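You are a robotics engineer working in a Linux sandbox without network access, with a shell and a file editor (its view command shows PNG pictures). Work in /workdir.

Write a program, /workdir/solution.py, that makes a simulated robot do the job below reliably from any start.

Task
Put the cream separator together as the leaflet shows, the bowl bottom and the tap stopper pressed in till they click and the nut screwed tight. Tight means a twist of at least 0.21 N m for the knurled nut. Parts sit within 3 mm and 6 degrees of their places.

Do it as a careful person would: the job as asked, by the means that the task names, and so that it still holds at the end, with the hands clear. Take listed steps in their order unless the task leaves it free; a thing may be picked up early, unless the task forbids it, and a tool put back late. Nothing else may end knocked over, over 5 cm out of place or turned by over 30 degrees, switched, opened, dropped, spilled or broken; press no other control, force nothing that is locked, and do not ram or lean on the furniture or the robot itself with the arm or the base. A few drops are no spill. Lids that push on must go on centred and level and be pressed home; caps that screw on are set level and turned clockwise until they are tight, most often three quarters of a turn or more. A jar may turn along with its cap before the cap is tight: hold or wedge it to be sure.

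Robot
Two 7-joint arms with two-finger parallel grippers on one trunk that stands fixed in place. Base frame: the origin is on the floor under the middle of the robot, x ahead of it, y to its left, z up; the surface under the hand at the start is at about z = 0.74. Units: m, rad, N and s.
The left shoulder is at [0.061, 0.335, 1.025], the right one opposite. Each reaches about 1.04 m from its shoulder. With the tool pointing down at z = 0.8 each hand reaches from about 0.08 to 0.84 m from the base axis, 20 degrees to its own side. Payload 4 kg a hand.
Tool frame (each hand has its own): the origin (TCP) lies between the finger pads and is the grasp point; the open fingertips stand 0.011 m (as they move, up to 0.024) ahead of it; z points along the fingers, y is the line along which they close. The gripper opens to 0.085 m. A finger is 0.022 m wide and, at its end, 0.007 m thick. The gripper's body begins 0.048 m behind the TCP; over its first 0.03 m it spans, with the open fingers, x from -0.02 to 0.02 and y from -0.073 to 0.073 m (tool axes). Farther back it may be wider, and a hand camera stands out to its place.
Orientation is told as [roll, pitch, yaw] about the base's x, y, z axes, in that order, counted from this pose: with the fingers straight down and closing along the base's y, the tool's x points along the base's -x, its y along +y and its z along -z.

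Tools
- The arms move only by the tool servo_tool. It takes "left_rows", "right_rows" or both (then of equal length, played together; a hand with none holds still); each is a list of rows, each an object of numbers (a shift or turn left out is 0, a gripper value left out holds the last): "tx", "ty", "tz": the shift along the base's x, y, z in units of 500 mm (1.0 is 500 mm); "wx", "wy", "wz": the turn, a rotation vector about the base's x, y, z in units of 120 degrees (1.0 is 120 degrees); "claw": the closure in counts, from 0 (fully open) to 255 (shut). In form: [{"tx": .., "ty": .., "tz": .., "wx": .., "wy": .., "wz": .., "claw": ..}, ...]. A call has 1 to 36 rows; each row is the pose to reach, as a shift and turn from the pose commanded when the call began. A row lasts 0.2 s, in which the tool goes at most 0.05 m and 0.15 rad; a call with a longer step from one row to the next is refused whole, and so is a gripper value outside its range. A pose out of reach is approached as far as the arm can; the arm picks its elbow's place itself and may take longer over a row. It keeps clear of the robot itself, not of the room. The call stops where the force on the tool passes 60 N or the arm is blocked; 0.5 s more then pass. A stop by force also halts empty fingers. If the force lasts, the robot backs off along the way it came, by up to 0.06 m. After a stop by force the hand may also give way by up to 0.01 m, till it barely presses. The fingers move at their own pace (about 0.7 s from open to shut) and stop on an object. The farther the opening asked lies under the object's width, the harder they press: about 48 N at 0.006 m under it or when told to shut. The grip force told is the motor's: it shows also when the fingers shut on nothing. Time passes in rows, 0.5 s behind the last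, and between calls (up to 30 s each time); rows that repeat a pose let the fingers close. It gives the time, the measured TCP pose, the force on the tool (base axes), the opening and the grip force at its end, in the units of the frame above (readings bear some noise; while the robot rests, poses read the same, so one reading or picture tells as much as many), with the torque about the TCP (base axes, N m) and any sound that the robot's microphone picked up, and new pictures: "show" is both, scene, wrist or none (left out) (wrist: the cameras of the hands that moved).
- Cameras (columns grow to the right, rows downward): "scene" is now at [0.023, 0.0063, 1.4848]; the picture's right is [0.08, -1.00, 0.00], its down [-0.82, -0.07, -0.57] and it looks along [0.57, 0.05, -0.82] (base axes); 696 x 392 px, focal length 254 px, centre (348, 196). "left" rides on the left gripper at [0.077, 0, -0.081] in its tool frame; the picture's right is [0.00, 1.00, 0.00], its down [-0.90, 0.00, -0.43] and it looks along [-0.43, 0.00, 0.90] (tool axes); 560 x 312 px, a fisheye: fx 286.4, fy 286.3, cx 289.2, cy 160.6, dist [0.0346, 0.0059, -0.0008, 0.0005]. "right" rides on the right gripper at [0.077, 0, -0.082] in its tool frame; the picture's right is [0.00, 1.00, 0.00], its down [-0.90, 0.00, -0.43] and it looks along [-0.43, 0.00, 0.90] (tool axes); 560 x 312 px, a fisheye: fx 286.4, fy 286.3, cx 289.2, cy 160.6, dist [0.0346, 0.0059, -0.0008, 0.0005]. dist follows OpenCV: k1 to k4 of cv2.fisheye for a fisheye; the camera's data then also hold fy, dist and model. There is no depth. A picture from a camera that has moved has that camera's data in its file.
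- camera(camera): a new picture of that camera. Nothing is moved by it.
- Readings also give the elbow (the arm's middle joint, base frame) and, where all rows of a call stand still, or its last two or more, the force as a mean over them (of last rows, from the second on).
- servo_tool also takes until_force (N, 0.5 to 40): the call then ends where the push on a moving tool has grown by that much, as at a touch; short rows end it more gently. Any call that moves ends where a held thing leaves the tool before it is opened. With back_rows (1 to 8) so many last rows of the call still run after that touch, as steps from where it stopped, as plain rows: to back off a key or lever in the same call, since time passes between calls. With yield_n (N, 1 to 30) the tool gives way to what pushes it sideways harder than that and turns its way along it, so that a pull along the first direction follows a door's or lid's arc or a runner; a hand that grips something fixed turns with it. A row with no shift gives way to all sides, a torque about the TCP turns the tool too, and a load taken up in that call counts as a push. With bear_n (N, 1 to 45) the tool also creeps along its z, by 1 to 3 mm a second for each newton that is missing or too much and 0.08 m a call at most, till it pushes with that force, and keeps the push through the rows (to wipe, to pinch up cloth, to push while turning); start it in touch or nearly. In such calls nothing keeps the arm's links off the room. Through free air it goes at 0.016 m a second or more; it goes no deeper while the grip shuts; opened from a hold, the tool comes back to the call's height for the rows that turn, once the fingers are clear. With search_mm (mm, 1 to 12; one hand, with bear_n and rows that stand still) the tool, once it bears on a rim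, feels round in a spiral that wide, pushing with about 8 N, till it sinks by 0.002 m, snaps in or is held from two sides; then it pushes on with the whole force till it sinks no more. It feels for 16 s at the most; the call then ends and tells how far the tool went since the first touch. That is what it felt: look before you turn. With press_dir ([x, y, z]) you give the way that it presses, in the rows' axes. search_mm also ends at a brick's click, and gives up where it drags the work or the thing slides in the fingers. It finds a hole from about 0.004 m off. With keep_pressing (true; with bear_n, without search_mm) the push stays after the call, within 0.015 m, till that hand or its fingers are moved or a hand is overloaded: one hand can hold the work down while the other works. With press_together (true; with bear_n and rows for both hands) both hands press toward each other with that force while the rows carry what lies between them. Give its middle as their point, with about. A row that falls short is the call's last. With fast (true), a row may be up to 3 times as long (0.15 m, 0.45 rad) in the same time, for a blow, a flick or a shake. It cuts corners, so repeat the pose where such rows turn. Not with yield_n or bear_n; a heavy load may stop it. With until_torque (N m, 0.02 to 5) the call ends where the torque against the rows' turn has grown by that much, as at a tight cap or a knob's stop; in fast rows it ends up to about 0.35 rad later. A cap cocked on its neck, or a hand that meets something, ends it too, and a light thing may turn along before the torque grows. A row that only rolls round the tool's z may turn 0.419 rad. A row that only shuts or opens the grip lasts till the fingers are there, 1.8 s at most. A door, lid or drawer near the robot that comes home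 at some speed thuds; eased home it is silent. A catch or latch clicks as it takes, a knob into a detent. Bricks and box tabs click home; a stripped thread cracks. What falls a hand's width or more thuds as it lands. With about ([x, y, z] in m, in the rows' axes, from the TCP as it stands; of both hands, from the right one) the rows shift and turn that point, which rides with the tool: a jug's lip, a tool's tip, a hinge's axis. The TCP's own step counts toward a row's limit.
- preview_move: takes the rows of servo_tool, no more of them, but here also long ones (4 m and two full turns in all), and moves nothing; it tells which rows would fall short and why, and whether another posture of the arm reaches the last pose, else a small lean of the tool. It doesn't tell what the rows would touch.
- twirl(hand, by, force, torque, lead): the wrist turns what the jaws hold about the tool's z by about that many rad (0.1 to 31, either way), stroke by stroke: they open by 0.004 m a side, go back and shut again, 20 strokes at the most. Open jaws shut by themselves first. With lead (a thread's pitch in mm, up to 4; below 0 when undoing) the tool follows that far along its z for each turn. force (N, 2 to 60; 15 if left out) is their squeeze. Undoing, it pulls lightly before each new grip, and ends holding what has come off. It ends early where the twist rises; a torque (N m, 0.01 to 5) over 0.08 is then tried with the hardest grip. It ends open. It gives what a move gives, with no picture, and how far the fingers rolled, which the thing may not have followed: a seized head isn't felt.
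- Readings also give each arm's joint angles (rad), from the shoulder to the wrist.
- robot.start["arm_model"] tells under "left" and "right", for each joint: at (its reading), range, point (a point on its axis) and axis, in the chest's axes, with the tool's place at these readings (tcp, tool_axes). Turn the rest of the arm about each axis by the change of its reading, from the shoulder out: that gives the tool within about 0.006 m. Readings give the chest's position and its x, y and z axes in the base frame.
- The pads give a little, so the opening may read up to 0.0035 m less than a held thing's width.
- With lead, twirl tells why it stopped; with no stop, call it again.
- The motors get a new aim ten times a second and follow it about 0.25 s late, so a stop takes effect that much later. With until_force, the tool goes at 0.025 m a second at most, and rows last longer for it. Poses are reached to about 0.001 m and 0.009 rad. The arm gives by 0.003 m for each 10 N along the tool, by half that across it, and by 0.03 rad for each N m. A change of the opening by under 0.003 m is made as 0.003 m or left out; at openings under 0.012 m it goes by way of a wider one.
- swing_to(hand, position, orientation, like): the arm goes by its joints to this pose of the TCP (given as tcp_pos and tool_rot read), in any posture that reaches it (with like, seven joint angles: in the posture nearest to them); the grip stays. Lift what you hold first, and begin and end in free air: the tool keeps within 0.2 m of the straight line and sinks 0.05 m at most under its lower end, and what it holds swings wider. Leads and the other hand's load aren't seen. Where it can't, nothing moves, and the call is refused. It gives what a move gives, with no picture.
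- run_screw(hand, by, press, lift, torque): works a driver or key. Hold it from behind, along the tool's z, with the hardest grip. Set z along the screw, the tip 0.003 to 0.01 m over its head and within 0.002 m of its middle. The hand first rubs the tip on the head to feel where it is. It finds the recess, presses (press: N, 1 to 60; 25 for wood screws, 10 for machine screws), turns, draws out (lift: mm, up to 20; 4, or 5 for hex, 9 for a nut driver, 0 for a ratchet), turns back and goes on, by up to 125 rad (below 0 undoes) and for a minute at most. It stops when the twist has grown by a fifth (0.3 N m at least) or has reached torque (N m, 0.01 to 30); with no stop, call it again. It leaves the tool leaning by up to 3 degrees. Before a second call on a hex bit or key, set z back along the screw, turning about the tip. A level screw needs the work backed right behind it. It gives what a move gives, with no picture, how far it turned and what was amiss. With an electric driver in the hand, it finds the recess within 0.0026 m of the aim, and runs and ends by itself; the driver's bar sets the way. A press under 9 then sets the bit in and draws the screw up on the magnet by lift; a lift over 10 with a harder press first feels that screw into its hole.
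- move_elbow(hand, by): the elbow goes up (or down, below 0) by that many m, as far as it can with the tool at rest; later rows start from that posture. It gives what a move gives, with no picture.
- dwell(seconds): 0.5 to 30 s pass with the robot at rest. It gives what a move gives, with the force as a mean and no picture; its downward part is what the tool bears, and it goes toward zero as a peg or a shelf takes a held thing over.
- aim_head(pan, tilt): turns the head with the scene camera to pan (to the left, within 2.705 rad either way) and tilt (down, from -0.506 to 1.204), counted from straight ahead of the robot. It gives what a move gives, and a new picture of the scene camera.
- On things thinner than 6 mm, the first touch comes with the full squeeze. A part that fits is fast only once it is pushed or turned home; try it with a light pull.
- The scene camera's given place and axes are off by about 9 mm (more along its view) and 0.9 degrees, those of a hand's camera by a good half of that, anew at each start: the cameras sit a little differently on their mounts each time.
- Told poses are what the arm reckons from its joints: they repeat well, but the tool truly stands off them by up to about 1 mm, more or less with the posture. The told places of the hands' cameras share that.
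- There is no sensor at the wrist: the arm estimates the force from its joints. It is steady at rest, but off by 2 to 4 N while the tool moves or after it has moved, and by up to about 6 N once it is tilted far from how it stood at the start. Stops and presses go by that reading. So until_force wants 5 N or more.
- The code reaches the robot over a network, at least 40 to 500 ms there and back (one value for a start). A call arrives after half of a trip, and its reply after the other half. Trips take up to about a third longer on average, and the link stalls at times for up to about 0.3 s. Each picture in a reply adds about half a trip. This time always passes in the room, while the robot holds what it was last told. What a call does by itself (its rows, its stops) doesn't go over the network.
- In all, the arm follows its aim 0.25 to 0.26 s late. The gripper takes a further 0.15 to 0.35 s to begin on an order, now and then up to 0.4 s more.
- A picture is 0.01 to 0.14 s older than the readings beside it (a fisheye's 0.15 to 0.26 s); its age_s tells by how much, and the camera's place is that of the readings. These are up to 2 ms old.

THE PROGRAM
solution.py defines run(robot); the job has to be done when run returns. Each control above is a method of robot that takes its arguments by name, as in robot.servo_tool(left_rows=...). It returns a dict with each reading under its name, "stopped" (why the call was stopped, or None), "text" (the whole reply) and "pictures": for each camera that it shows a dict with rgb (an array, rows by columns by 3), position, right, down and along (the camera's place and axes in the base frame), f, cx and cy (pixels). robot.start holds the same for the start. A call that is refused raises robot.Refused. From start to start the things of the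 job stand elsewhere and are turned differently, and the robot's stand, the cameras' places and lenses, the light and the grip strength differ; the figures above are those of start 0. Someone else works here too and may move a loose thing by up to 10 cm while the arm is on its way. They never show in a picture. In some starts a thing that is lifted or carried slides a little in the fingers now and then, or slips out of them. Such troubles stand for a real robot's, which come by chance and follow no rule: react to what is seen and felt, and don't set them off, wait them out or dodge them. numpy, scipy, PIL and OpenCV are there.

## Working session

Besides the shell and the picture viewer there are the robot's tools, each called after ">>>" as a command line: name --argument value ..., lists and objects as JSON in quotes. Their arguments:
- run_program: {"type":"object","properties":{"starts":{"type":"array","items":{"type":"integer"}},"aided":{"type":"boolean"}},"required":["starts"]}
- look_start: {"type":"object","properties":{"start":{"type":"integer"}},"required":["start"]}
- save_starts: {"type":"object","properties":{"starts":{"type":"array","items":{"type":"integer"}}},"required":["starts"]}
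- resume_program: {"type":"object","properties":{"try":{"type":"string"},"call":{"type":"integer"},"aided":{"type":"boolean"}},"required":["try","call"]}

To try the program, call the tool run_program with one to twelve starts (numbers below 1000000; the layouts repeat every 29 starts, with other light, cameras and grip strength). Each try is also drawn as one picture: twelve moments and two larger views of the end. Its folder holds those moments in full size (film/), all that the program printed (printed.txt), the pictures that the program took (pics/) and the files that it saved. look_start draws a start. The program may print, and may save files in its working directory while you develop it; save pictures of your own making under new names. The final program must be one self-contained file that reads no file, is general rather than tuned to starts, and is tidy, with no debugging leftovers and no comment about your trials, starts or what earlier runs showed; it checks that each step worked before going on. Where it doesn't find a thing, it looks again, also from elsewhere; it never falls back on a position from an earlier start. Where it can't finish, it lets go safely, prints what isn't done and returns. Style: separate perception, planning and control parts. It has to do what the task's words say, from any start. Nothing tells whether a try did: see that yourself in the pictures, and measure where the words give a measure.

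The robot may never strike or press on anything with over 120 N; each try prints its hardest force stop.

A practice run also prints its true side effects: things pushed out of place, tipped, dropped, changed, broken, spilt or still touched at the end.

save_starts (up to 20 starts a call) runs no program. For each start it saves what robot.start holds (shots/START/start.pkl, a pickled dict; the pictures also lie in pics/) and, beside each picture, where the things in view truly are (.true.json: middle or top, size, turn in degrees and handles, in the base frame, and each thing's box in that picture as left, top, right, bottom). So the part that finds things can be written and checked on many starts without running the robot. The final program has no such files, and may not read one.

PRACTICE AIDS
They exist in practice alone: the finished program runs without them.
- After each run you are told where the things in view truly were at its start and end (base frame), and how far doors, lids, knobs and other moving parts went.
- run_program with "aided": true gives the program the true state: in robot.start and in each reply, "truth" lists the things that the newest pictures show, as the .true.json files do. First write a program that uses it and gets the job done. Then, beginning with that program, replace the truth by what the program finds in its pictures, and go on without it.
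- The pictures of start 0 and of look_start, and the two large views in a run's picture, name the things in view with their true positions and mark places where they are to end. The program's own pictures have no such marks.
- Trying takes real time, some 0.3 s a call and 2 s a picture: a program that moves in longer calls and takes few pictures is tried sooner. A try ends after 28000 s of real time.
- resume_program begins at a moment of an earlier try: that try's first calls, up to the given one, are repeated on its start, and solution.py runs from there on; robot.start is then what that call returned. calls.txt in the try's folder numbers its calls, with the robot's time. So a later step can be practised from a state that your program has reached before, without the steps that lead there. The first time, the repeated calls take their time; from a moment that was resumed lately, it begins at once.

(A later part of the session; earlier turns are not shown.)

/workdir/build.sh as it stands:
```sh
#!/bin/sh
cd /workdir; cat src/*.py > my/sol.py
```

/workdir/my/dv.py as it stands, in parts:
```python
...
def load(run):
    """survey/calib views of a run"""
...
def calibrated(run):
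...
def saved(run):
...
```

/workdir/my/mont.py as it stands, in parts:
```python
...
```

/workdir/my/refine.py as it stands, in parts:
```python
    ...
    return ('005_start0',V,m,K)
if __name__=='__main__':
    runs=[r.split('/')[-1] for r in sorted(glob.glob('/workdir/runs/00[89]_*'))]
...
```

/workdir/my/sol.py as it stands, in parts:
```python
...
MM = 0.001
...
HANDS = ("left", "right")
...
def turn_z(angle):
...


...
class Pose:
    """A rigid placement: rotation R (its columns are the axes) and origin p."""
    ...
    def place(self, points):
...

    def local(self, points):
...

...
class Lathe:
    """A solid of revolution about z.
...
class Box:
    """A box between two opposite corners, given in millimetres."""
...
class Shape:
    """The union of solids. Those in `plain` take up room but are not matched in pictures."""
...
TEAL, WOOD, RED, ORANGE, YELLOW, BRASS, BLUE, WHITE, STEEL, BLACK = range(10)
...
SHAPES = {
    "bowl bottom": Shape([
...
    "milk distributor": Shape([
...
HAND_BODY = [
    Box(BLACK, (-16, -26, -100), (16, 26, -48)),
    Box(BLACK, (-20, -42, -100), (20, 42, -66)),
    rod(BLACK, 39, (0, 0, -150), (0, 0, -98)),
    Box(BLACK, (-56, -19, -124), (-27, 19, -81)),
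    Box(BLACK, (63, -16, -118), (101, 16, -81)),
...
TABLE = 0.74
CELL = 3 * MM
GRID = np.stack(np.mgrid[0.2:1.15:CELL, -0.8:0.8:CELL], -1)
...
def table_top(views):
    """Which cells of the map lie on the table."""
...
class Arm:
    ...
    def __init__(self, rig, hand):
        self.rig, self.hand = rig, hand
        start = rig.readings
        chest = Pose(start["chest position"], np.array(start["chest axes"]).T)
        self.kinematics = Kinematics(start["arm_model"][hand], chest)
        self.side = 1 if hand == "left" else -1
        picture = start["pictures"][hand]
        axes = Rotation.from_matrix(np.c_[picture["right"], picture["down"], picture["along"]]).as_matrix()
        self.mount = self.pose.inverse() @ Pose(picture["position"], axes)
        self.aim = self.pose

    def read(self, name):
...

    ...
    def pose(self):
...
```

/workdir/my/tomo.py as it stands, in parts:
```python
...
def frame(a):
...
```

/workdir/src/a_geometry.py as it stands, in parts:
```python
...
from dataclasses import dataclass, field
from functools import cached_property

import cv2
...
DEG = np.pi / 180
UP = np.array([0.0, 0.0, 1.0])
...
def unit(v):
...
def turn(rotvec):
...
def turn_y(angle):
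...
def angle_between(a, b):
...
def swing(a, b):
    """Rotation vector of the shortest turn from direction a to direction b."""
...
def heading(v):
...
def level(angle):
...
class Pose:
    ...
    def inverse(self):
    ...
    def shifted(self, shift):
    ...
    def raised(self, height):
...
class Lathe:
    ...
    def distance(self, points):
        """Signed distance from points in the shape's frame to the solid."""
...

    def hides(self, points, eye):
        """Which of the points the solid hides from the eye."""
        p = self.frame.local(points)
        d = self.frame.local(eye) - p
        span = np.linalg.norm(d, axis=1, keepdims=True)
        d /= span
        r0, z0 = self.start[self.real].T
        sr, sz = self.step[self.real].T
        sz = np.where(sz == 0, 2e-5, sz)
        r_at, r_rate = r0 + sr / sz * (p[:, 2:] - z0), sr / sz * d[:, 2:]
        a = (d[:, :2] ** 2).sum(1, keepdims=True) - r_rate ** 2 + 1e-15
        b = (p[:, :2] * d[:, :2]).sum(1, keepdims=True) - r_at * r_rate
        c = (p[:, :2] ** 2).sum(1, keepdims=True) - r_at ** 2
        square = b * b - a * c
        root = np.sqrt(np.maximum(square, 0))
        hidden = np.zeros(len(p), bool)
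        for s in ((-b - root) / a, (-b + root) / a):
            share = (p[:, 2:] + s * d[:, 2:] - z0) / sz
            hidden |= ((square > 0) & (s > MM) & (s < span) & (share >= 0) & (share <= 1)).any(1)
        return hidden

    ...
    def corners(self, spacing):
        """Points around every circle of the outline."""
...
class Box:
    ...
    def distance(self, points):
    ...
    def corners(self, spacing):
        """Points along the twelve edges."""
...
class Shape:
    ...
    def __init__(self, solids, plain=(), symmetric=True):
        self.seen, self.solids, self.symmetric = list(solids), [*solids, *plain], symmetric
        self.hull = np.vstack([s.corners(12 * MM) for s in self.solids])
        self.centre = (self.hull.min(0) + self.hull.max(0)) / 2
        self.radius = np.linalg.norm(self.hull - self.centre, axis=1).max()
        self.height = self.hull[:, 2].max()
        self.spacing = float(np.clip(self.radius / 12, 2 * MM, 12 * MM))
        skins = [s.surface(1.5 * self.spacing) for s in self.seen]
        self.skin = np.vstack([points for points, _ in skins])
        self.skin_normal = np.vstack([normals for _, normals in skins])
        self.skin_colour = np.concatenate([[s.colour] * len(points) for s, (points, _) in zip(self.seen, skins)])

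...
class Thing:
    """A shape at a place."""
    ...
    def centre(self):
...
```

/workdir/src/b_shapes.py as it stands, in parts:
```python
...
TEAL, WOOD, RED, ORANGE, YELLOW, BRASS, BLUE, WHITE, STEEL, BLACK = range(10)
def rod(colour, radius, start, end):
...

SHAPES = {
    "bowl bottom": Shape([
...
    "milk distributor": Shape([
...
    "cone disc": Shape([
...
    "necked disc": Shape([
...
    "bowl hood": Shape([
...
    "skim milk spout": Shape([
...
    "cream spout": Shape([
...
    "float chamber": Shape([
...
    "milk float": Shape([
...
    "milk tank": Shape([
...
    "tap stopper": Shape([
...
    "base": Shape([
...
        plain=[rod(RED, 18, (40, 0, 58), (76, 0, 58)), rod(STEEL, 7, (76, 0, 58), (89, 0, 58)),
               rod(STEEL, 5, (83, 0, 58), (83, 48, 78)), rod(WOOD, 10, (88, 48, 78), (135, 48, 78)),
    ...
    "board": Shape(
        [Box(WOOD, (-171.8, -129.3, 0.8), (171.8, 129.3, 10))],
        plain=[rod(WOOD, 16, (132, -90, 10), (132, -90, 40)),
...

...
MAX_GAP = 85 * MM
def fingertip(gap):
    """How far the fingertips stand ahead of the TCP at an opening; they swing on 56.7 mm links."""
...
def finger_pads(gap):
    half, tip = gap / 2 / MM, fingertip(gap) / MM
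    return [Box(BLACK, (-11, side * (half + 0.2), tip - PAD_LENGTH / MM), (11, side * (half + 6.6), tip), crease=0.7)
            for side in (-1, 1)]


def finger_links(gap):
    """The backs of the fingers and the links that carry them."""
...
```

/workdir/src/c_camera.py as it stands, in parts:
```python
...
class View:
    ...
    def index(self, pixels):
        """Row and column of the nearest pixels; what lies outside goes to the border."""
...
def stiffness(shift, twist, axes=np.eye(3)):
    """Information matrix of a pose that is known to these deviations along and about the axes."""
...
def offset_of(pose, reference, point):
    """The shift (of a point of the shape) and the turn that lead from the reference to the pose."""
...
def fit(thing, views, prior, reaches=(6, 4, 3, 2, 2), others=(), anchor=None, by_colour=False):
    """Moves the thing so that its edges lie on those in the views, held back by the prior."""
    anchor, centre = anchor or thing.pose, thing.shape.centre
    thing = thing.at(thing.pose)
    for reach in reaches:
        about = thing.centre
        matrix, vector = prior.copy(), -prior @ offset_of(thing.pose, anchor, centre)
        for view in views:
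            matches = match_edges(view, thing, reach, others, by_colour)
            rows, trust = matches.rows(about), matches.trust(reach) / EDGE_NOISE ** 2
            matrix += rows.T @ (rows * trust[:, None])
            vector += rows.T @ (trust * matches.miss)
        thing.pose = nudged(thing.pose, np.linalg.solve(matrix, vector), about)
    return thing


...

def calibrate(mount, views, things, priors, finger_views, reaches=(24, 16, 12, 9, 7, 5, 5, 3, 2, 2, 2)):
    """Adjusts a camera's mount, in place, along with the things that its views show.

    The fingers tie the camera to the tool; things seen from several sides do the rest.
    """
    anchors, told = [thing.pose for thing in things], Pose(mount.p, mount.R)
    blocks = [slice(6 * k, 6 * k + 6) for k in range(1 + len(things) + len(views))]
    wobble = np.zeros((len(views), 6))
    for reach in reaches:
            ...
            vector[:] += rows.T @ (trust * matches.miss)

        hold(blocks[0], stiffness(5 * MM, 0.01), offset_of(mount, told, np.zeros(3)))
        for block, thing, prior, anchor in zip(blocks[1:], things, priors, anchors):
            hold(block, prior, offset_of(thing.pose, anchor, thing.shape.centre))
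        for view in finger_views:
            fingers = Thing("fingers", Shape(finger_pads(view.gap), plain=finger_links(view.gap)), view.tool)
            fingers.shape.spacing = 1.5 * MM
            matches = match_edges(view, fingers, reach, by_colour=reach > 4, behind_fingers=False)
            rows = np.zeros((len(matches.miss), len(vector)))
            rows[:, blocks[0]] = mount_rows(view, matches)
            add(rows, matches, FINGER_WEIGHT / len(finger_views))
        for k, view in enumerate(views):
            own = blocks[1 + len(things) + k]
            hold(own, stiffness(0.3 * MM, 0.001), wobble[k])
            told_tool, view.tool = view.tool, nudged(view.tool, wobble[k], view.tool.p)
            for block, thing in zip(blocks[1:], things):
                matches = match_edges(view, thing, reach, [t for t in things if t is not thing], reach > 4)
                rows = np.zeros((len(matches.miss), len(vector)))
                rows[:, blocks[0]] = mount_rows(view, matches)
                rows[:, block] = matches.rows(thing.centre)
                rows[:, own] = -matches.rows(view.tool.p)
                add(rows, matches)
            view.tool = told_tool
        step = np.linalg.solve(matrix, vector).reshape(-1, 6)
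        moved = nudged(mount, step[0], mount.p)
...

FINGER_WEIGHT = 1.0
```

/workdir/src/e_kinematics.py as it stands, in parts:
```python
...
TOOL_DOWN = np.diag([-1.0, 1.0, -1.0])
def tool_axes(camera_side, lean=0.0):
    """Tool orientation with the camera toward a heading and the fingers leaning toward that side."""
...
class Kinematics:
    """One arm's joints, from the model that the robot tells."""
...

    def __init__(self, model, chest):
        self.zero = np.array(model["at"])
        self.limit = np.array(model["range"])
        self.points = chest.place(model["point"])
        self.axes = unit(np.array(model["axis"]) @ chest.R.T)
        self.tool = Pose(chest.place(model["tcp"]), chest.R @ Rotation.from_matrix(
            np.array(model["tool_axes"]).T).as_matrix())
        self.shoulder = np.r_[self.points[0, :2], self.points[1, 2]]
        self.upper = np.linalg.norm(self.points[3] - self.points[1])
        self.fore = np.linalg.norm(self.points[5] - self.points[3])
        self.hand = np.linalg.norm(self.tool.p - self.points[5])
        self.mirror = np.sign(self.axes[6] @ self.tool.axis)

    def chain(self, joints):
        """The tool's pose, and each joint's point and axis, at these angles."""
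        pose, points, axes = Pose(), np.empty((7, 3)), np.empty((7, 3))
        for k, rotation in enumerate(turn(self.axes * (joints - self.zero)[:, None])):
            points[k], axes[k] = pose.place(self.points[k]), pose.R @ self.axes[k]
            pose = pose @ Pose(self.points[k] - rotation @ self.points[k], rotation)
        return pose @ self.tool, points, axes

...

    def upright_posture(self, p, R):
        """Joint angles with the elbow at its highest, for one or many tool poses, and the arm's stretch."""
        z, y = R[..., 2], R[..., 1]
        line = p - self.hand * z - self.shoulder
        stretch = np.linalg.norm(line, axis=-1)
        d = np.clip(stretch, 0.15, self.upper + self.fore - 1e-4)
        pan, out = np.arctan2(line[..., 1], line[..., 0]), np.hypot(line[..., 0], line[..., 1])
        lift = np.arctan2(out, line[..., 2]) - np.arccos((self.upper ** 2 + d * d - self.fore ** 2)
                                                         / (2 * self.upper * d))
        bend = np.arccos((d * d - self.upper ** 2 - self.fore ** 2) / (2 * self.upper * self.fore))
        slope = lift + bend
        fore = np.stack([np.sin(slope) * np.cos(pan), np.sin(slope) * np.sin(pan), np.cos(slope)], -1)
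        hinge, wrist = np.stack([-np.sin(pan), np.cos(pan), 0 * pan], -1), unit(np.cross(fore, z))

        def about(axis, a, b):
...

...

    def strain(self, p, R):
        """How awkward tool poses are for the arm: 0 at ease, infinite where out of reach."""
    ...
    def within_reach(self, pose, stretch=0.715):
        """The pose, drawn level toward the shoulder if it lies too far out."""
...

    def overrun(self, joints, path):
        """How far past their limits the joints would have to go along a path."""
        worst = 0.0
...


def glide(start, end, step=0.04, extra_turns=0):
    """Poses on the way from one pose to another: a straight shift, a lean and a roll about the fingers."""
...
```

```bash
cd /workdir; python - <<'E'
p='src/b_shapes.py';s=open(p).read()
old=s[s.index('SHAPES = {'):s.index('        plain=[rod(RED, 18')]
new='''SHAPES = {
    "bowl bottom": Shape([
        Lathe(STEEL, [(0, 11), (5.3, 11), (5.3, 1.9), (7.2, 0, .5), (37, 0, .6), (37, 10.7, .6), (30.2, 10.7),
                      (30.2, 13.3, .3), (5.9, 13.3), (5.9, 88.5), (4.5, 90), (0, 90)])]),
    "rubber ring": Shape([Lathe(RED, [(30.7, 0), (36.1, 0), (35.9, 5.4), (30.6, 5.6)])]),
    "milk distributor": Shape([
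        Lathe(BRASS, [(7.2, 2), (9.3, 0), (27, 0), (27, 1.4), (14, 16.8, .3), (10.3, 16.8), (10, 48, .6),
                      (9, 50), (7.1, 50, .8)])]),
    "cone disc": Shape([
        Lathe(STEEL, [(11, 15.4), (13.5, 14.8), (27.4, 0), (28, 1.7), (14.6, 16.5, .8), (10.9, 16.7, .8)])]),
    "necked disc": Shape([
        Lathe(BLUE, [(10.7, 15.8), (13.5, 14.6), (27.2, 0), (28, 1.3), (14.3, 15.7), (14.4, 28.2, .3),
                     (10.9, 28.6, .6)])]),
    "bowl hood": Shape([
        Lathe(STEEL, [(7, 59), (16, 57), (16, 47), (32, 29), (32, 0, .5), (35.9, 0, .5), (36, 30.7, .6),
                      (19.4, 48.1, .4), (19.6, 61.5, .8), (7, 61.5, 1)])]),
    "knurled nut": Shape([Lathe(BRASS, [(6.9, 2), (8.6, 0, 1), (15.7, 0, .6), (16.1, 13, .6), (6.9, 13, 1)])]),
    "skim milk spout": Shape([
        Lathe(WHITE, [(27.7, 63.8), (51, 36), (50.6, 0), (54, 0), (54, 6), (58.5, 6.2), (58.8, 67.9, .3),
                      (54.9, 67.4, .4), (55.5, 37), (27.6, 67, .3)]),
        rod(WHITE, 8, (57, 0, 46), (127.3, 0, 36))], symmetric=False),
    "cream spout": Shape([
        Lathe(YELLOW, [(23.2, 20), (51, 8), (51, 0), (54, 0), (54, 6), (58.3, 6), (58.7, 35.7, .3), (55, 35, .4),
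                       (55, 10), (22.5, 23, .3)]),
        rod(YELLOW, 8, (57, 0, 20), (117, 0, 12))], symmetric=False),
    "float chamber": Shape([
        Lathe(STEEL, [(3.6, 7), (51, 7), (50.5, 0), (54, 0), (54, 6), (58, 6), (58.8, 39.8, .5), (56.2, 38.5, .6),
                      (55.4, 26, .4), (28.5, 14.4, .4), (27.2, 10.7, .3), (3.4, 11, 1)])]),
    "milk float": Shape([
        Lathe(ORANGE, [(0, 0), (23, 0), (24.8, 3), (25, 10.6), (22.4, 14.2, .2), (6.6, 15), (6, 24.2, .3),
                       (0, 24.2)])]),
    "milk tank": Shape([
        Lathe(STEEL, [(0, 4), (51, 4), (50.5, 0), (54, 0), (54, 6), (57.2, 6), (84.2, 38.6, .4), (87.6, 92.6, .6),
                      (86.2, 92.5, .6), (83, 39.2, .4), (57, 8.4, .4), (0, 8.4)]),
        Lathe(BRASS, [(6.8, 8.4), (12.4, 8.4, .6), (12.6, 25.6, .5), (7.9, 26.4, .5), (6.8, 24)])]),
    "tap stopper": Shape([
        Lathe(WHITE, [(0, 0.4), (4.4, 0.4), (5.9, 3), (6, 88.3), (0, 88.3)]),
        Lathe(BLACK, [(0, 88.3), (12.2, 88.3), (12, 104), (0, 104)])]),
    "base": Shape([
        Lathe(RED, [(0, 10), (59, 10), (46.2, 29.6), (45.8, 64.8), (60.4, 79), (61, 97.4, .3), (55.2, 95.9, .6),
                    (55, 89.5, .2), (0, 89.5)]),
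        Box(RED, (-74.1, -69, 2), (74.1, 69, 9.2))],
'''
s=s.replace(old,new)
s=s.replace("Box(WOOD, (-172, -130, 0), (172, 130, 10))","Box(WOOD, (-171.8, -129.3, 0.8), (171.8, 129.3, 10))")
s=s.replace("Box(BLACK, (-11, side * half, tip - PAD_LENGTH / MM), (11, side * (half + 7), tip), crease=0.7)","Box(BLACK, (-11, side * (half + 0.2), tip - PAD_LENGTH / MM), (11, side * (half + 6.6), tip), crease=0.7)")
s=s.replace("PAD_LENGTH = 38 * MM","PAD_LENGTH = 37.5 * MM")
open(p,'w').write(s)
E
./build.sh; cd my; cat > t8.py <<'E'
from dv import *
mode=sys.argv[1];sol.FINGER_WEIGHT=float(sys.argv[2]);E=[]
probe=np.array([[0,0,0.02],[0.0,0.05,0.03],[0.05,0,0.15]])
for run in [r.split('/')[-1] for r in sorted(glob.glob('/workdir/runs/00[89]_*'))]:
    V,m,base=calibrated(run);T,M=pickle.load(open(f'scenes/{run}_ref.pkl','rb'))
    if mode=='all':
        _,_,K=saved(run);K=[t for t in K if t.name!='leaflet']
    for h in HANDS:
        if mode=='all':
            vs=[v for v in V if v.hand==h];cs=[v for v in vs if v.name=='calib']
            use=[t for t in K if t.name in('base','board','cream spout','skim milk spout','float chamber','milk tank','necked disc')]
            pri=[stiffness([.01,.01,.0005],[.001,.001,.1]) if t.name!='necked disc' else stiffness(.01,.03) for t in use]
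            for t in use:
                if t.name!='necked disc':t.pose=Pose([*t.pose.p[:2],0.74],turn_z(t.pose.yaw))
            calibrate(m[h],vs,use,pri,cs[:2],(4,3,2,2,2))
        ref=Pose(*M[h]);e=(m[h].place(ref.local(probe))-probe)*1000;E.append(np.r_[e.ravel(),offset_of(m[h],ref,np.zeros(3))[3:]*1000])
E=np.array(E);print(mode,sys.argv[2],'\n mean',E.mean(0).round(2),'\n std ',E.std(0).round(2),'\n max ',np.abs(E).max(0).round(2))
E
cd ..; python - <<'E'
p='src/c_camera.py';s=open(p).read()
s=s.replace("def calibrate(mount, views, things, priors, finger_views):","def calibrate(mount, views, things, priors, finger_views, reaches=(24, 16, 12, 9, 7, 5, 4, 3, 2, 2, 2)):")
s=s.replace("    for reach in (24, 16, 12, 9, 7, 5, 4, 3, 2, 2, 2):\n","    for reach in reaches:\n")
s=s.replace("[t for t in things if t is not thing], reach > 3)","[t for t in things if t is not thing], reach > 4)").replace("by_colour=reach > 3","by_colour=reach > 4")
s=s.replace("(24, 16, 12, 9, 7, 5, 4, 3, 2, 2, 2)","(24, 16, 12, 9, 7, 5, 5, 3, 2, 2, 2)")
open(p,'w').write(s)
E
./build.sh; cd my; export OMP_NUM_THREADS=1; (python t8.py base 1; python t8.py base 0.1) > l1 & python t8.py all 1; wait; cat l1
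```

```text
all 1 
 mean [ 0.03 -0.09 -0.29  0.04 -0.09 -0.28  0.12 -0.11 -0.32  0.07  0.7  -0.07] 
 std  [0.09 0.31 0.25 0.12 0.28 0.34 0.13 0.11 0.28 2.47 0.8  0.76] 
 max  [ 0.25  1.42  0.68  0.29  1.3   1.17  0.48  0.34  0.76 12.1   1.93  1.99]
base 1 
 mean [-0.06 -0.05 -0.52 -0.03 -0.05 -0.53  0.03 -0.04 -0.55 -0.24  0.68 -0.48] 
 std  [0.29 0.57 0.49 0.28 0.52 0.7  0.19 0.2  0.56 5.11 2.4  1.6 ] 
 max  [ 1.22  2.79  1.32  1.22  2.53  2.57  0.75  0.55  1.61 24.98  8.6   4.31]
base 0.1 
 mean [-0.02 -0.18 -0.56 -0.   -0.17 -0.63  0.06 -0.02 -0.59 -1.34  0.61 -0.19] 
 std  [0.15 0.12 0.36 0.2  0.11 0.37 0.1  0.23 0.37 0.93 0.92 2.66] 
 max  [0.39 0.71 1.2  0.47 0.68 1.24 0.26 0.55 1.25 3.25 2.16 5.69]
```

```bash
cd /workdir; python - <<'E'
p='src/c_camera.py';s=open(p).read()
s=s.replace("\n\nFINGER_WEIGHT = 1.0\n","").replace("FINGER_WEIGHT / len(finger_views)","0.15 / len(finger_views)")
open(p,'w').write(s)
p='src/a_geometry.py';s=open(p).read()
old=s[s.index("        self.hull = np.vstack([s.corners(12"):s.index("        self.spacing = float")]
new='''        rough = np.vstack([s.corners(5 * MM) for s in self.solids])
        self.low, self.high = rough.min(0), rough.max(0)
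        self.centre = (self.low + self.high) / 2
        self.radius = np.linalg.norm(rough - self.centre, axis=1).max()
        self.hull = np.vstack([s.corners(np.clip(self.radius / 12, 3 * MM, 12 * MM)) for s in self.solids])
'''
s=s.replace(old,new)
s=s.replace("from functools import cached_property\n","from functools import cached_property, lru_cache\n")
s=s.replace('''    def hides(self, points, eye):
        to_centre, rays''','''    def separation(self, other, limit):
        """The distance between two things (below 0 where they overlap), if it is under the limit."""
        room = limit
        if np.linalg.norm(self.centre - other.centre) < self.shape.radius + other.shape.radius + limit:
            for one, two in ((self, other), (other, self)):
                points = (two.pose.inverse() @ one.pose).place(one.shape.hull)
                near = np.all((points > two.shape.low - limit) & (points < two.shape.high + limit), axis=1)
                if near.any():
                    room = min(room, two.shape.distance(points[near]).min())
        return room

    def hides(self, points, eye):
        to_centre, rays''')
open(p,'w').write(s)

p='src/e_kinematics.py';s=open(p).read()
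old=s[s.index("    def chain(self, joints):"):s.index("    def upright_posture")]
s=s.replace(old,"")
old=s[s.index("    def __init__(self, model, chest):"):s.index("    def upright_posture")]
s=s.replace(old,'''    def __init__(self, model, chest):
        points = chest.place(model["point"])
        self.shoulder = np.r_[points[0, :2], points[1, 2]]
        self.upper = np.linalg.norm(points[3] - points[1])
        self.fore = np.linalg.norm(points[5] - points[3])
        self.hand = np.linalg.norm(chest.place(model["tcp"]) - points[5])
        self.mirror = np.sign(np.dot(model["axis"][6], model["tool_axes"][2]))

''')
old=s[s.index("    def overrun(self"):s.index("def glide")]
s=s.replace(old,'''    def forearm(self, pose):
        """Where the forearm lies at a tool pose: the wrist, with z toward the elbow."""
        (pan, lift, *_), _ = self.upright_posture(pose.p, pose.R)
        elbow = self.shoulder + self.upper * (np.sin(lift) * level(-self.mirror * pan) + np.cos(lift) * UP)
        wrist = pose.p - self.hand * pose.axis
        return Pose(wrist, turn(swing(UP, elbow - wrist)))

    def can_follow(self, path):
        """Whether the arm gets along the path without meeting a limit or flipping its wrist."""
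        p, R = np.array([pose.p for pose in path]), np.array([pose.R for pose in path])
        joints, _ = self.upright_posture(p, R)
        return np.isfinite(self.strain(p, R)[2:]).all() and np.abs(np.diff(joints, axis=0)).max(initial=0) < 0.9


''')
open(p,'w').write(s)
E
cat > src/f_planning.py <<'E'


# ======================================================================================
# Planning: grips, free room and ways
# ======================================================================================

@dataclass(frozen=True)
class Grip:
    """A way to take a part, in millimetres and degrees.

    The pads close across the part's axis (radius 0) or on its wall. The point at `height` lies
    `depth` behind the fingertips, unless they would then reach below `floor`. The fingers lean
    from the part's axis, about the line along which they close, by one of `leans`.
    """

    radius: float
    height: float
    depth: float
    width: float
    opening: float
    leans: tuple
    floor: float = -np.inf
    squeeze: float = 7.0
    cost: float = 0.0

    def tool(self, lean):
        """The tool's pose in the part's frame."""
        R = turn_y(lean) @ TOOL_DOWN
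        height = max(self.height, self.floor + self.depth * np.cos(lean) + 11 * abs(np.sin(lean)))
        ahead = fingertip(self.width * MM) - self.depth * MM
        return Pose(np.array([0, self.radius, height]) * MM - ahead * R[:, 2], R)


@dataclass(frozen=True)
class Part:
    """What the job needs to know about a kind of part. Heights are in millimetres over the table."""

    seat: float
    grips: tuple
    rests: tuple = (0,)
    place_leans: tuple = (0, 50)
    drop: float = 0.0
    spout: float = 0.0


def wall_grips(radius, width, floor, opening, leans=(0, 12, 24, 36)):
    return tuple(Grip(side * radius, 0, 5, width, opening, leans, floor) for side in (-1, 1))


PARTS = {
    "bowl bottom": Part(90, (Grip(0, 42, 12, 11.8, 32, (50, 58, 66, 74, 82, 90, 100, 111, 125, 140)),
                             Grip(0, 58, 9, 11.8, 32, (40, 50, 58, 66, 74, 82, 90, 100, 111, 125), cost=0.3),
                             Grip(0, 72, 12, 11.8, 32, (0, 15, 30), cost=0.3)),
                        rests=(111, 117, 105), place_leans=(0, 91)),
    "rubber ring": Part(100.7, wall_grips(33.3, 5.4, 0.6, 15, (0, 24, 30, 36, 42)), drop=4),
    "milk distributor": Part(103.3, (Grip(0, 38, 12, 20.4, 40, (0, 10, 20, 30, 40, 50)),
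                                     Grip(0, 42, 6, 20.4, 36, (0, 20, 40), cost=0.5)), rests=(0, 20)),
    "cone disc": Part(105, (Grip(0, 1, 4.5, 56, 68, (0, 8, 16, 24), squeeze=5),), drop=18),
    "necked disc": Part(121, (Grip(0, 22, 5, 28.7, 44, (0, 10, 20, 30), floor=16.5),)),
    "bowl hood": Part(105, (Grip(0, 55, 5, 39, 56, (0, 10, 20, 30, 40), floor=49),), rests=(0, 12)),
    "knurled nut": Part(167, (Grip(0, 6, 5, 32, 46, (0, 12, 24, 36, 48), floor=1.6),), place_leans=(0, 0)),
    "skim milk spout": Part(90.5, wall_grips(56.9, 3.7, 51, 15), spout=180),
    "cream spout": Part(152.3, wall_grips(56.8, 3.7, 19, 15), spout=235),
    "float chamber": Part(182, wall_grips(57.3, 3, 29.5, 15)),
    "milk float": Part(193, (Grip(0, 20, 4, 12.6, 30, (0, 10, 20, 30), floor=16),
                             Grip(0, 7, 5, 50, 64, (0, 15, 30), floor=1.6, cost=1.0)), drop=12),
    "milk tank": Part(215.7, wall_grips(86, 2.5, 62, 18)),
    "tap stopper": Part(226, (Grip(0, 96, 8, 24, 40, (0, 15, 30, 40, 50, 58, 66, 76, 90, 105)),
                              Grip(0, 96, 3, 24, 40, (40, 50, 58, 66, 76, 90, 105, 120), cost=0.3)),
                        rests=(94, 80, 105), place_leans=(0, 67)),
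}

TABLE_SLAB = Thing("table", Shape([Box(TEAL, (-3000, -3000, -50), (3000, 3000, 0))]), Pose((0, 0, TABLE)))
BODY_SHAPE = Shape(HAND_BODY)
FOREARM_SHAPE = Shape([rod(WHITE, 48, (0, 0, z), (0, 0, z + 30)) for z in range(-30, 300, 30)])
AMPLE = 8 * MM
STANDOFF = 45 * MM


@lru_cache(maxsize=None)
def finger_shapes(gap_mm):
    return Shape(finger_pads(gap_mm * MM)), Shape(finger_links(gap_mm * MM))


def hand_room(kinematics, pose, gap, obstacles, limit=AMPLE):
    """How much room the hand and forearm have beyond the least that each piece of them needs."""
    pads, links = finger_shapes(round(gap / MM))
    pieces = ((pads, pose, 0.5 * MM), (links, pose, 2 * MM), (BODY_SHAPE, pose, 6 * MM),
              (FOREARM_SHAPE, kinematics.forearm(pose), 25 * MM))
    room = limit
    for shape, at, need in pieces:
        piece = Thing("hand", shape, at)
        for obstacle in obstacles:
            room = min(room, piece.separation(obstacle, max(room, 0) + need) - need)
        if room < -2 * MM:
            break
    return room


def part_room(thing, obstacles, limit=AMPLE):
    return min(thing.separation(obstacle, limit) for obstacle in obstacles)


def upright_frame(thing):
    """The thing's pose, turned about its own axis so that its y is level, if its shape allows that."""
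    pose = thing.pose
    return Pose(pose.p, turn_z(heading(pose.axis)) @ turn_y(pose.tilt)) if thing.shape.symmetric else pose


def resting_pose(shape, place, yaw, tilt):
    """The pose of a shape that rests on the table with its centre over a place."""
    R = turn_z(yaw) @ turn_y(tilt)
    return Pose([*(place - (R @ shape.centre)[:2]), TABLE - (shape.hull @ R[2]).min()], R)


@dataclass
class Stop:
    """Where the tool takes or leaves a part (with the part's pose), and the way back from there."""

    tool: Pose
    part: Pose
    way: np.ndarray
    cost: float
    drop: float = 0.0


@dataclass
class Transfer:
    hand: str
    grip: Grip
    pick: Stop
    place: Stop
    cost: float
    final: bool = True


class Planner:
    """Chooses hands, grips and ways among the things that are known."""

    def __init__(self, kinematics, things):
        self.kinematics, self.things = kinematics, things

    def obstacles(self, *left_out):
        return [TABLE_SLAB, *(thing for thing in self.things if thing not in left_out)]

    def ease(self, hand, tools):
        """The cost of tool poses: the arm's strain, the tool's tilt, and reaching across the body."""
        kinematics = self.kinematics[hand]
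        p, R = np.array([tool.p for tool in tools]), np.array([tool.R for tool in tools])
        tilt = np.arccos(np.clip(-R[:, 2, 2], -1, 1))
        across = np.maximum(-np.sign(kinematics.shoulder[1]) * p[:, 1], 0)
        spin = kinematics.upright_posture(p, R)[0][:, 6]
        return (kinematics.strain(p, R) + 0.8 * tilt ** 2 + 3 * R[:, 2, 1] ** 2 + (across / 0.15) ** 2
                + 0.08 * spin ** 2 + np.where((across > 0.25) | (tilt > 92 * DEG), np.inf, 0))

    def stop(self, hand, thing, grip, part, tool, obstacles, most_drop=0.0, straight_up=False):
        """Checks the room for taking or leaving the thing at a pose. Returns None if there is too little."""
        kinematics, opening = self.kinematics[hand], grip.opening * MM
        for drop in np.arange(0, most_drop + 1e-6, 2 * MM):
            at = tool.raised(drop)
            room = min(hand_room(kinematics, at, gap, obstacles) for gap in (grip.width * MM, opening))
            if room > 0:
                break
        else:
            return None
        snug = min(part_room(thing.at(part), obstacles), 0) - MM
        up = unit(UP - tool.R[:, 1] * tool.R[2, 1])
        for extra, way in ((0, up), (0.3, -tool.axis))[:1 if straight_up else 2]:
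            least = room
            for back in (0.0, 0.012, 0.026, STANDOFF):
                away = at.shifted(back * way)
                least = min(least, hand_room(kinematics, away, opening, [*obstacles, thing.at(part.raised(drop))]) + 2 * MM * (back > 0))
                if least <= 0 or part_room(thing.at(part.shifted(back * way)), obstacles) < snug:
                    break
            else:
                if np.isfinite(kinematics.strain(away.p, away.R)):
                    crowding = 1.5 * (1 - min(least / (4 * MM), 1)) ** 2 + 0.3 * (1 - least / AMPLE)
                    return Stop(tool, part, way, extra + crowding + drop / 0.02, drop)
        return None

    def best_stop(self, hand, thing, grip, parts, tools, ease, obstacles, bound, **options):
        best = None
        for k in np.argsort(ease):
            if ease[k] >= (min(best.cost - 0.15, bound) if best else bound):
                break
            stop = self.stop(hand, thing, grip, parts[k], tools[k], obstacles, **options)
            if stop:
                stop.cost += ease[k]
                best = stop if best is None or stop.cost < best.cost else best
        return best

    def transfer(self, thing, target, final=True, bound=12.0, moved=None):
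        """The best hand and grip for bringing the thing to the target, or None if none costs under the bound."""
        part, start = PARTS[thing.name], upright_frame(thing)
        obstacles = self.obstacles(thing, moved)
        turns = [Pose(R=turn_z(angle)) for angle in np.arange(0, 360, 15) * DEG]
        spins, azimuths = (turns, turns[:1]) if thing.shape.symmetric else (turns[:1], turns)
        picks, places = [start @ spin for spin in spins], [target @ spin for spin in spins]
        options = []
        for hand, grip, azimuth in itertools.product(HANDS, part.grips, azimuths):
            for lean in {sign * lean for lean in grip.leans for sign in (-1, 1)}:
                if final and not part.place_leans[0] <= abs(lean) <= part.place_leans[1]:
                    continue
                held = azimuth @ grip.tool(lean * DEG)
                tools = [[pose @ held for pose in poses] for poses in (picks, places)]
                ease = [self.ease(hand, poses) for poses in tools]
                options.append((grip.cost + ease[0].min() + ease[1].min(), hand, grip, tools, ease))
        best = None
        for least, hand, grip, tools, ease in sorted(options, key=lambda option: option[0]):
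            if least >= bound:
                break
            place = self.best_stop(hand, thing, grip, places, tools[1], ease[1], obstacles,
                                   bound - grip.cost - ease[0].min(), most_drop=part.drop * MM * final,
                                   straight_up=True)
            pick = place and self.best_stop(hand, thing, grip, picks, tools[0], ease[0], obstacles,
                                            bound - grip.cost - place.cost)
            if pick and grip.cost + pick.cost + place.cost < bound:
                best = Transfer(hand, grip, pick, place, grip.cost + pick.cost + place.cost, final)
                bound = best.cost - 0.2
        return best

    def free_places(self, thing, region, count=5):
        """Clear spots on the table, well apart, the handiest first."""
        taken = (~region).astype(np.uint8)
        for other in self.things:
            if other is not thing:
                cells = (other.pose.place(other.shape.hull)[:, 1::-1] - GRID[0, 0, ::-1]) / CELL
                cv2.fillConvexPoly(taken, cv2.convexHull(np.round(cells).astype(np.int32)), 1)
        room = cv2.distanceTransform(1 - taken, cv2.DIST_L2, 3) * CELL - thing.shape.radius
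        reach = np.min([np.linalg.norm(GRID - k.shoulder[:2], axis=2) for k in self.kinematics.values()], axis=0)
        worth = (np.minimum(room, 0.06) - 0.6 * np.maximum(np.abs(reach - 0.5) - 0.08, 0)
                 - 0.05 * np.linalg.norm(GRID - thing.centre[:2], axis=2))
        worth[room < 0.012] = -np.inf
        for _ in range(count):
            if np.isfinite(worth.max()):
                place = GRID.reshape(-1, 2)[worth.argmax()]
                worth[np.linalg.norm(GRID - place, axis=2) < 0.12] = -np.inf
                yield place

    def next_transfer(self, thing, seat, region, patience):
        """Brings the thing to its seat or, if that is too awkward, to where it can be taken better."""
        best = self.transfer(thing, seat)
        bound = best.cost - patience if best else 18.0
        tilt = PARTS[thing.name].rests[0] * DEG
        for place in self.free_places(thing, region) if bound > 0 else ():
            for yaw in np.arange(0, 360, 360 if thing.shape.symmetric and not tilt else 45) * DEG:
                staged = thing.at(resting_pose(thing.shape, place, yaw, tilt))
                second = self.transfer(staged, seat, bound=min(bound, 6.0), moved=thing)
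                first = second and self.transfer(thing, staged.pose, False, bound - second.cost)
                if first:
                    best, bound = first, first.cost + second.cost - 0.7
            if best and not best.final:
                break
        return best

    def path_room(self, hand, path, gap, held, obstacles, limit):
        kinematics = self.kinematics[hand]
        for pose in path:
            yield min(hand_room(kinematics, pose, gap, obstacles, limit),
                      part_room(held.at(pose @ held.pose), obstacles, limit) if held else limit)

    def route(self, hand, start, goal, gap, held=None, left_out=None):
        """The lowest way with room from one tool pose to another: up, across and down. None if there is none.

        The pose of a held thing is given in the tool's frame.
        """
        kinematics, obstacles, margin = self.kinematics[hand], self.obstacles(left_out), 0.02
        ends = list(self.path_room(hand, (start, goal), gap, held, obstacles, margin))
        low = min(start.p[2], goal.p[2])
        heights = sorted({*(low + np.arange(0, 0.45, 0.03)), max(start.p[2], goal.p[2])})
        for height, detour, extra_turns in itertools.product(heights, (False, True), (0, 1, -1)):
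            a, b = (kinematics.within_reach(pose.raised(height - pose.p[2])) if height > pose.p[2] else pose
                    for pose in (start, goal))
            if detour:
                middle = (a.p + b.p) / 2
                outward = heading(middle - kinematics.shoulder)
                easy = kinematics.within_reach(Pose(middle, tool_axes(outward, 10 * DEG)), 0.66)
                across = glide(a, easy, extra_turns=extra_turns) + glide(easy, b)
            else:
                across = glide(a, b, extra_turns=extra_turns)
            path = [*glide(start, a, 0.025), *across, *glide(b, goal, 0.025)]
            if not kinematics.can_follow([start, *path]):
                continue
            p = np.array([pose.p for pose in path])
            need = np.min([np.full(len(p), margin - MM)] + [
                room - 2 * MM + 0.15 * np.maximum(np.linalg.norm(p[:, :2] - end.p[:2], axis=1) - 0.01, 0)
                for room, end in zip(ends, (start, goal))], axis=0)
            order = np.argsort(np.abs(np.arange(len(p)) - len(p) / 2) % 4, kind="stable")
            rooms = self.path_room(hand, [path[k] for k in order], gap, held, obstacles, margin)
            if all(room >= need[k] for room, k in zip(rooms, order)):
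                return [pose for pose, before in zip(path, [start, *path])
                        if pose is path[-1] or np.abs(pose.p - before.p).max() + np.abs(pose.R - before.R).max() > 1e-6]
        return None
E
./build.sh; cd my; cat > t9.py <<'E'
from dv import *
def kin():
    st=pickle.load(open('/workdir/shots/0/start.pkl','rb'));chest=Pose(st['chest position'],np.array(st['chest axes']).T)
    return {h:Kinematics(st['arm_model'][h],chest) for h in HANDS}
SEQ=['bowl bottom','rubber ring','milk distributor']+['cone disc']*6+['necked disc','bowl hood','knurled nut','skim milk spout','cream spout','float chamber','milk float','milk tank','tap stopper']
def desc(t):
    l=(t.pick.part.inverse()@t.pick.tool);return f"{t.hand[0]}{'' if t.final else '*'} c{t.cost:.1f} l{angle_between(-l.axis,UP)/DEG:.0f} t{angle_between(-t.pick.tool.axis,UP)/DEG:.0f}"+(f" d{t.place.drop*1000:.0f}" if t.place.drop else '')
def one(run):
    V,m,K=saved(run);region=table_top([v for v in V if v.name=='survey']);P=Planner(kin(),K);base=K[0];done=[];out=run;nd=0
    for t in K:
        if t.pose.tilt<7*DEG and t.name not in('cone disc','necked disc','rubber ring'): t.pose=Pose([*t.pose.p[:2],0.74 if t.pose.p[2]<0.745 else 0.75],turn_z(t.pose.yaw))
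    for nm in SEQ:
        th=[t for t in K if t.name==nm and t not in done][0];part=PARTS[nm]
        seat=Pose(base.pose.p+UP*(part.seat+(2.7*nd if nm=='cone disc' else 0))*MM,turn_z(base.pose.yaw+part.spout*DEG));nd+=nm=='cone disc'
        t0=time.time();out+=f' | {nm.split()[-1][:4]}'
        for k in range(3):
            tr=P.next_transfer(th,seat,region,5.0)
            if not tr: out+=' NONE';break
            out+=' '+desc(tr)
            held=th.at(tr.pick.tool.inverse()@tr.pick.part)
            r=P.route(tr.hand,tr.pick.tool.shifted(tr.pick.way*STANDOFF),tr.place.tool.raised(0.09 if tr.final and 0<SEQ.index(nm)<13 and nm!='knurled nut' else 0.03),tr.grip.width*MM,held,th)
            if r is None: out+=' NOROUTE'
            th.pose=tr.place.part
            if tr.final:break
        th.pose=seat;done.append(th);dt=time.time()-t0
        if dt>8: out+=f' {dt:.0f}s'
    print(out,flush=True)
if __name__=='__main__':
    import multiprocessing as mp
    cv2.setNumThreads(1)
    runs=[r.split('/')[-1] for r in sorted(glob.glob('/workdir/runs/00[89]_*'))][int(sys.argv[1]):int(sys.argv[2])]
    with mp.Pool(2) as p:p.map(one,runs,1)
E
time OMP_NUM_THREADS=1 timeout 550 python t9.py 0 2
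```

```text
008_start14 | bott l c3.2 l90 t26 | ring r c2.3 l36 t36 d4 | dist r c0.7 l20 t20 | disc r c2.5 l8 t8 d18 9s | disc r c2.0 l8 t8 d16 | disc r c2.3 l16 t16 d12 | disc r c1.9 l8 t8 d10 | disc r c1.5 l8 t8 d8 | disc r c2.1 l8 t8 d4 | disc r c0.6 l10 t10 | hood r c0.3 l20 t20 | nut l c2.4 l0 t0 | spou NONE 49s | spou l c0.5 l0 t0 | cham l c0.3 l0 t0 | floa r c3.7 l30 t30 NOROUTE | tank l c1.1 l24 t24 | stop r c2.3 l58 t21
009_start0 | bott r c2.1 l66 t46 | ring r c2.1 l36 t36 d4 NOROUTE | dist l c0.3 l0 t0 | disc r c2.0 l8 t8 d18 8s | disc r c1.6 l8 t8 d16 | disc r c1.6 l16 t16 d12 8s | disc r c1.5 l0 t0 d10 8s | disc r c1.1 l8 t8 d8 | disc r c1.6 l0 t0 d4 | disc r c0.5 l0 t0 | hood r c0.0 l10 t1 | nut r c1.8 l0 t0 | spou NONE 101s | spou l c0.8 l0 t0 | cham l c0.3 l0 t0 | floa r c1.4 l10 t10 | tank l c0.1 l0 t0 | stop r c1.9 l50 t45
real	2m50.457s
user	4m18.735s
sys	0m1.602s
```

```bash
cd /workdir; sed -i 's/wall_grips(56.9, 3.7, 51, 15)/wall_grips(56.9, 3.7, 55, 14)/' src/f_planning.py; ./build.sh; cd my; OMP_NUM_THREADS=1 python -c "
from t9 import *
import cProfile,pstats
print([len(s.hull) for s in (*finger_shapes(30),BODY_SHAPE,FOREARM_SHAPE)],{n:len(s.hull) for n,s in SHAPES.items()})
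cProfile.run('one(\"009_start0\")','prof');pstats.Stats('prof').sort_stats('cumtime').print_stats(18)
" | cut -c1-330 | grep -v '^$'
```

```text
[184, 424, 366, 726] {'bowl bottom': 239, 'rubber ring': 278, 'milk distributor': 247, 'cone disc': 221, 'necked disc': 249, 'bowl hood': 352, 'knurled nut': 113, 'skim milk spout': 406, 'cream spout': 436, 'float chamber': 615, 'milk float': 242, 'milk tank': 565, 'tap stopper': 91, 'base': 503, 'board': 524, 'leaflet': 1172}
009_start0 | bott r c2.1 l66 t46 | ring r c2.1 l36 t36 d4 NOROUTE | dist l c0.3 l0 t0 | disc r c2.0 l8 t8 d18 11s | disc r c1.6 l8 t8 d16 10s | disc r c1.6 l16 t16 d12 10s | disc r c1.5 l0 t0 d10 10s | disc r c1.1 l8 t8 d8 9s | disc r c1.6 l0 t0 d4 8s | disc r c0.5 l0 t0 | hood r c0.0 l10 t1 | nut r c1.8 l0 t0 | spou l c3.1 l24 
Mon Dec 28 22:24:32 2026    prof
         71054856 function calls (70016931 primitive calls) in 83.216 seconds
   Ordered by: cumulative time
   List reduced from 224 to 18 due to restriction <18>
   ncalls  tottime  percall  cumtime  percall filename:lineno(function)
        1    0.000    0.000   83.217   83.217 {built-in method builtins.exec}
        1    0.001    0.001   83.217   83.217 <string>:1(<module>)
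        1    0.001    0.001   83.215   83.215 /workdir/my/t9.py:8(one)
       18    0.009    0.001   76.647    4.258 /workdir/my/sol.py:1232(next_transfer)
       18    0.017    0.001   76.638    4.258 /workdir/my/sol.py:1184(transfer)
      425    0.015    0.000   74.909    0.176 /workdir/my/sol.py:1173(best_stop)
     1665    0.101    0.000   74.891    0.045 /workdir/my/sol.py:1148(stop)
  1668174   12.995    0.000   70.909    0.000 /workdir/my/sol.py:321(separation)
    19927    1.049    0.000   69.543    0.003 /workdir/my/sol.py:1077(hand_room)
1775186/737261    0.298    0.000   55.361    0.000 {built-in method builtins.min}
    18558    0.030    0.000   45.454    0.002 /workdir/my/sol.py:1153(<genexpr>)
   267431    0.608    0.000   23.890    0.000 /workdir/my/sol.py:281(distance)
  3819511   13.105    0.000   13.105    0.000 {method 'reduce' of 'numpy.ufunc' objects}
  4074436   11.975    0.000   12.541    0.000 /workdir/my/sol.py:83(place)
   211756    8.720    0.000   11.474    0.000 /workdir/my/sol.py:129(distance)
   574219    3.379    0.000   10.443    0.000 /workdir/my/sol.py:222(distance)
     8967    0.010    0.000    9.810    0.001 /workdir/my/sol.py:1092(part_room)
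   197274    0.071    0.000    9.761    0.000 /workdir/my/sol.py:1093(<genexpr>)
```

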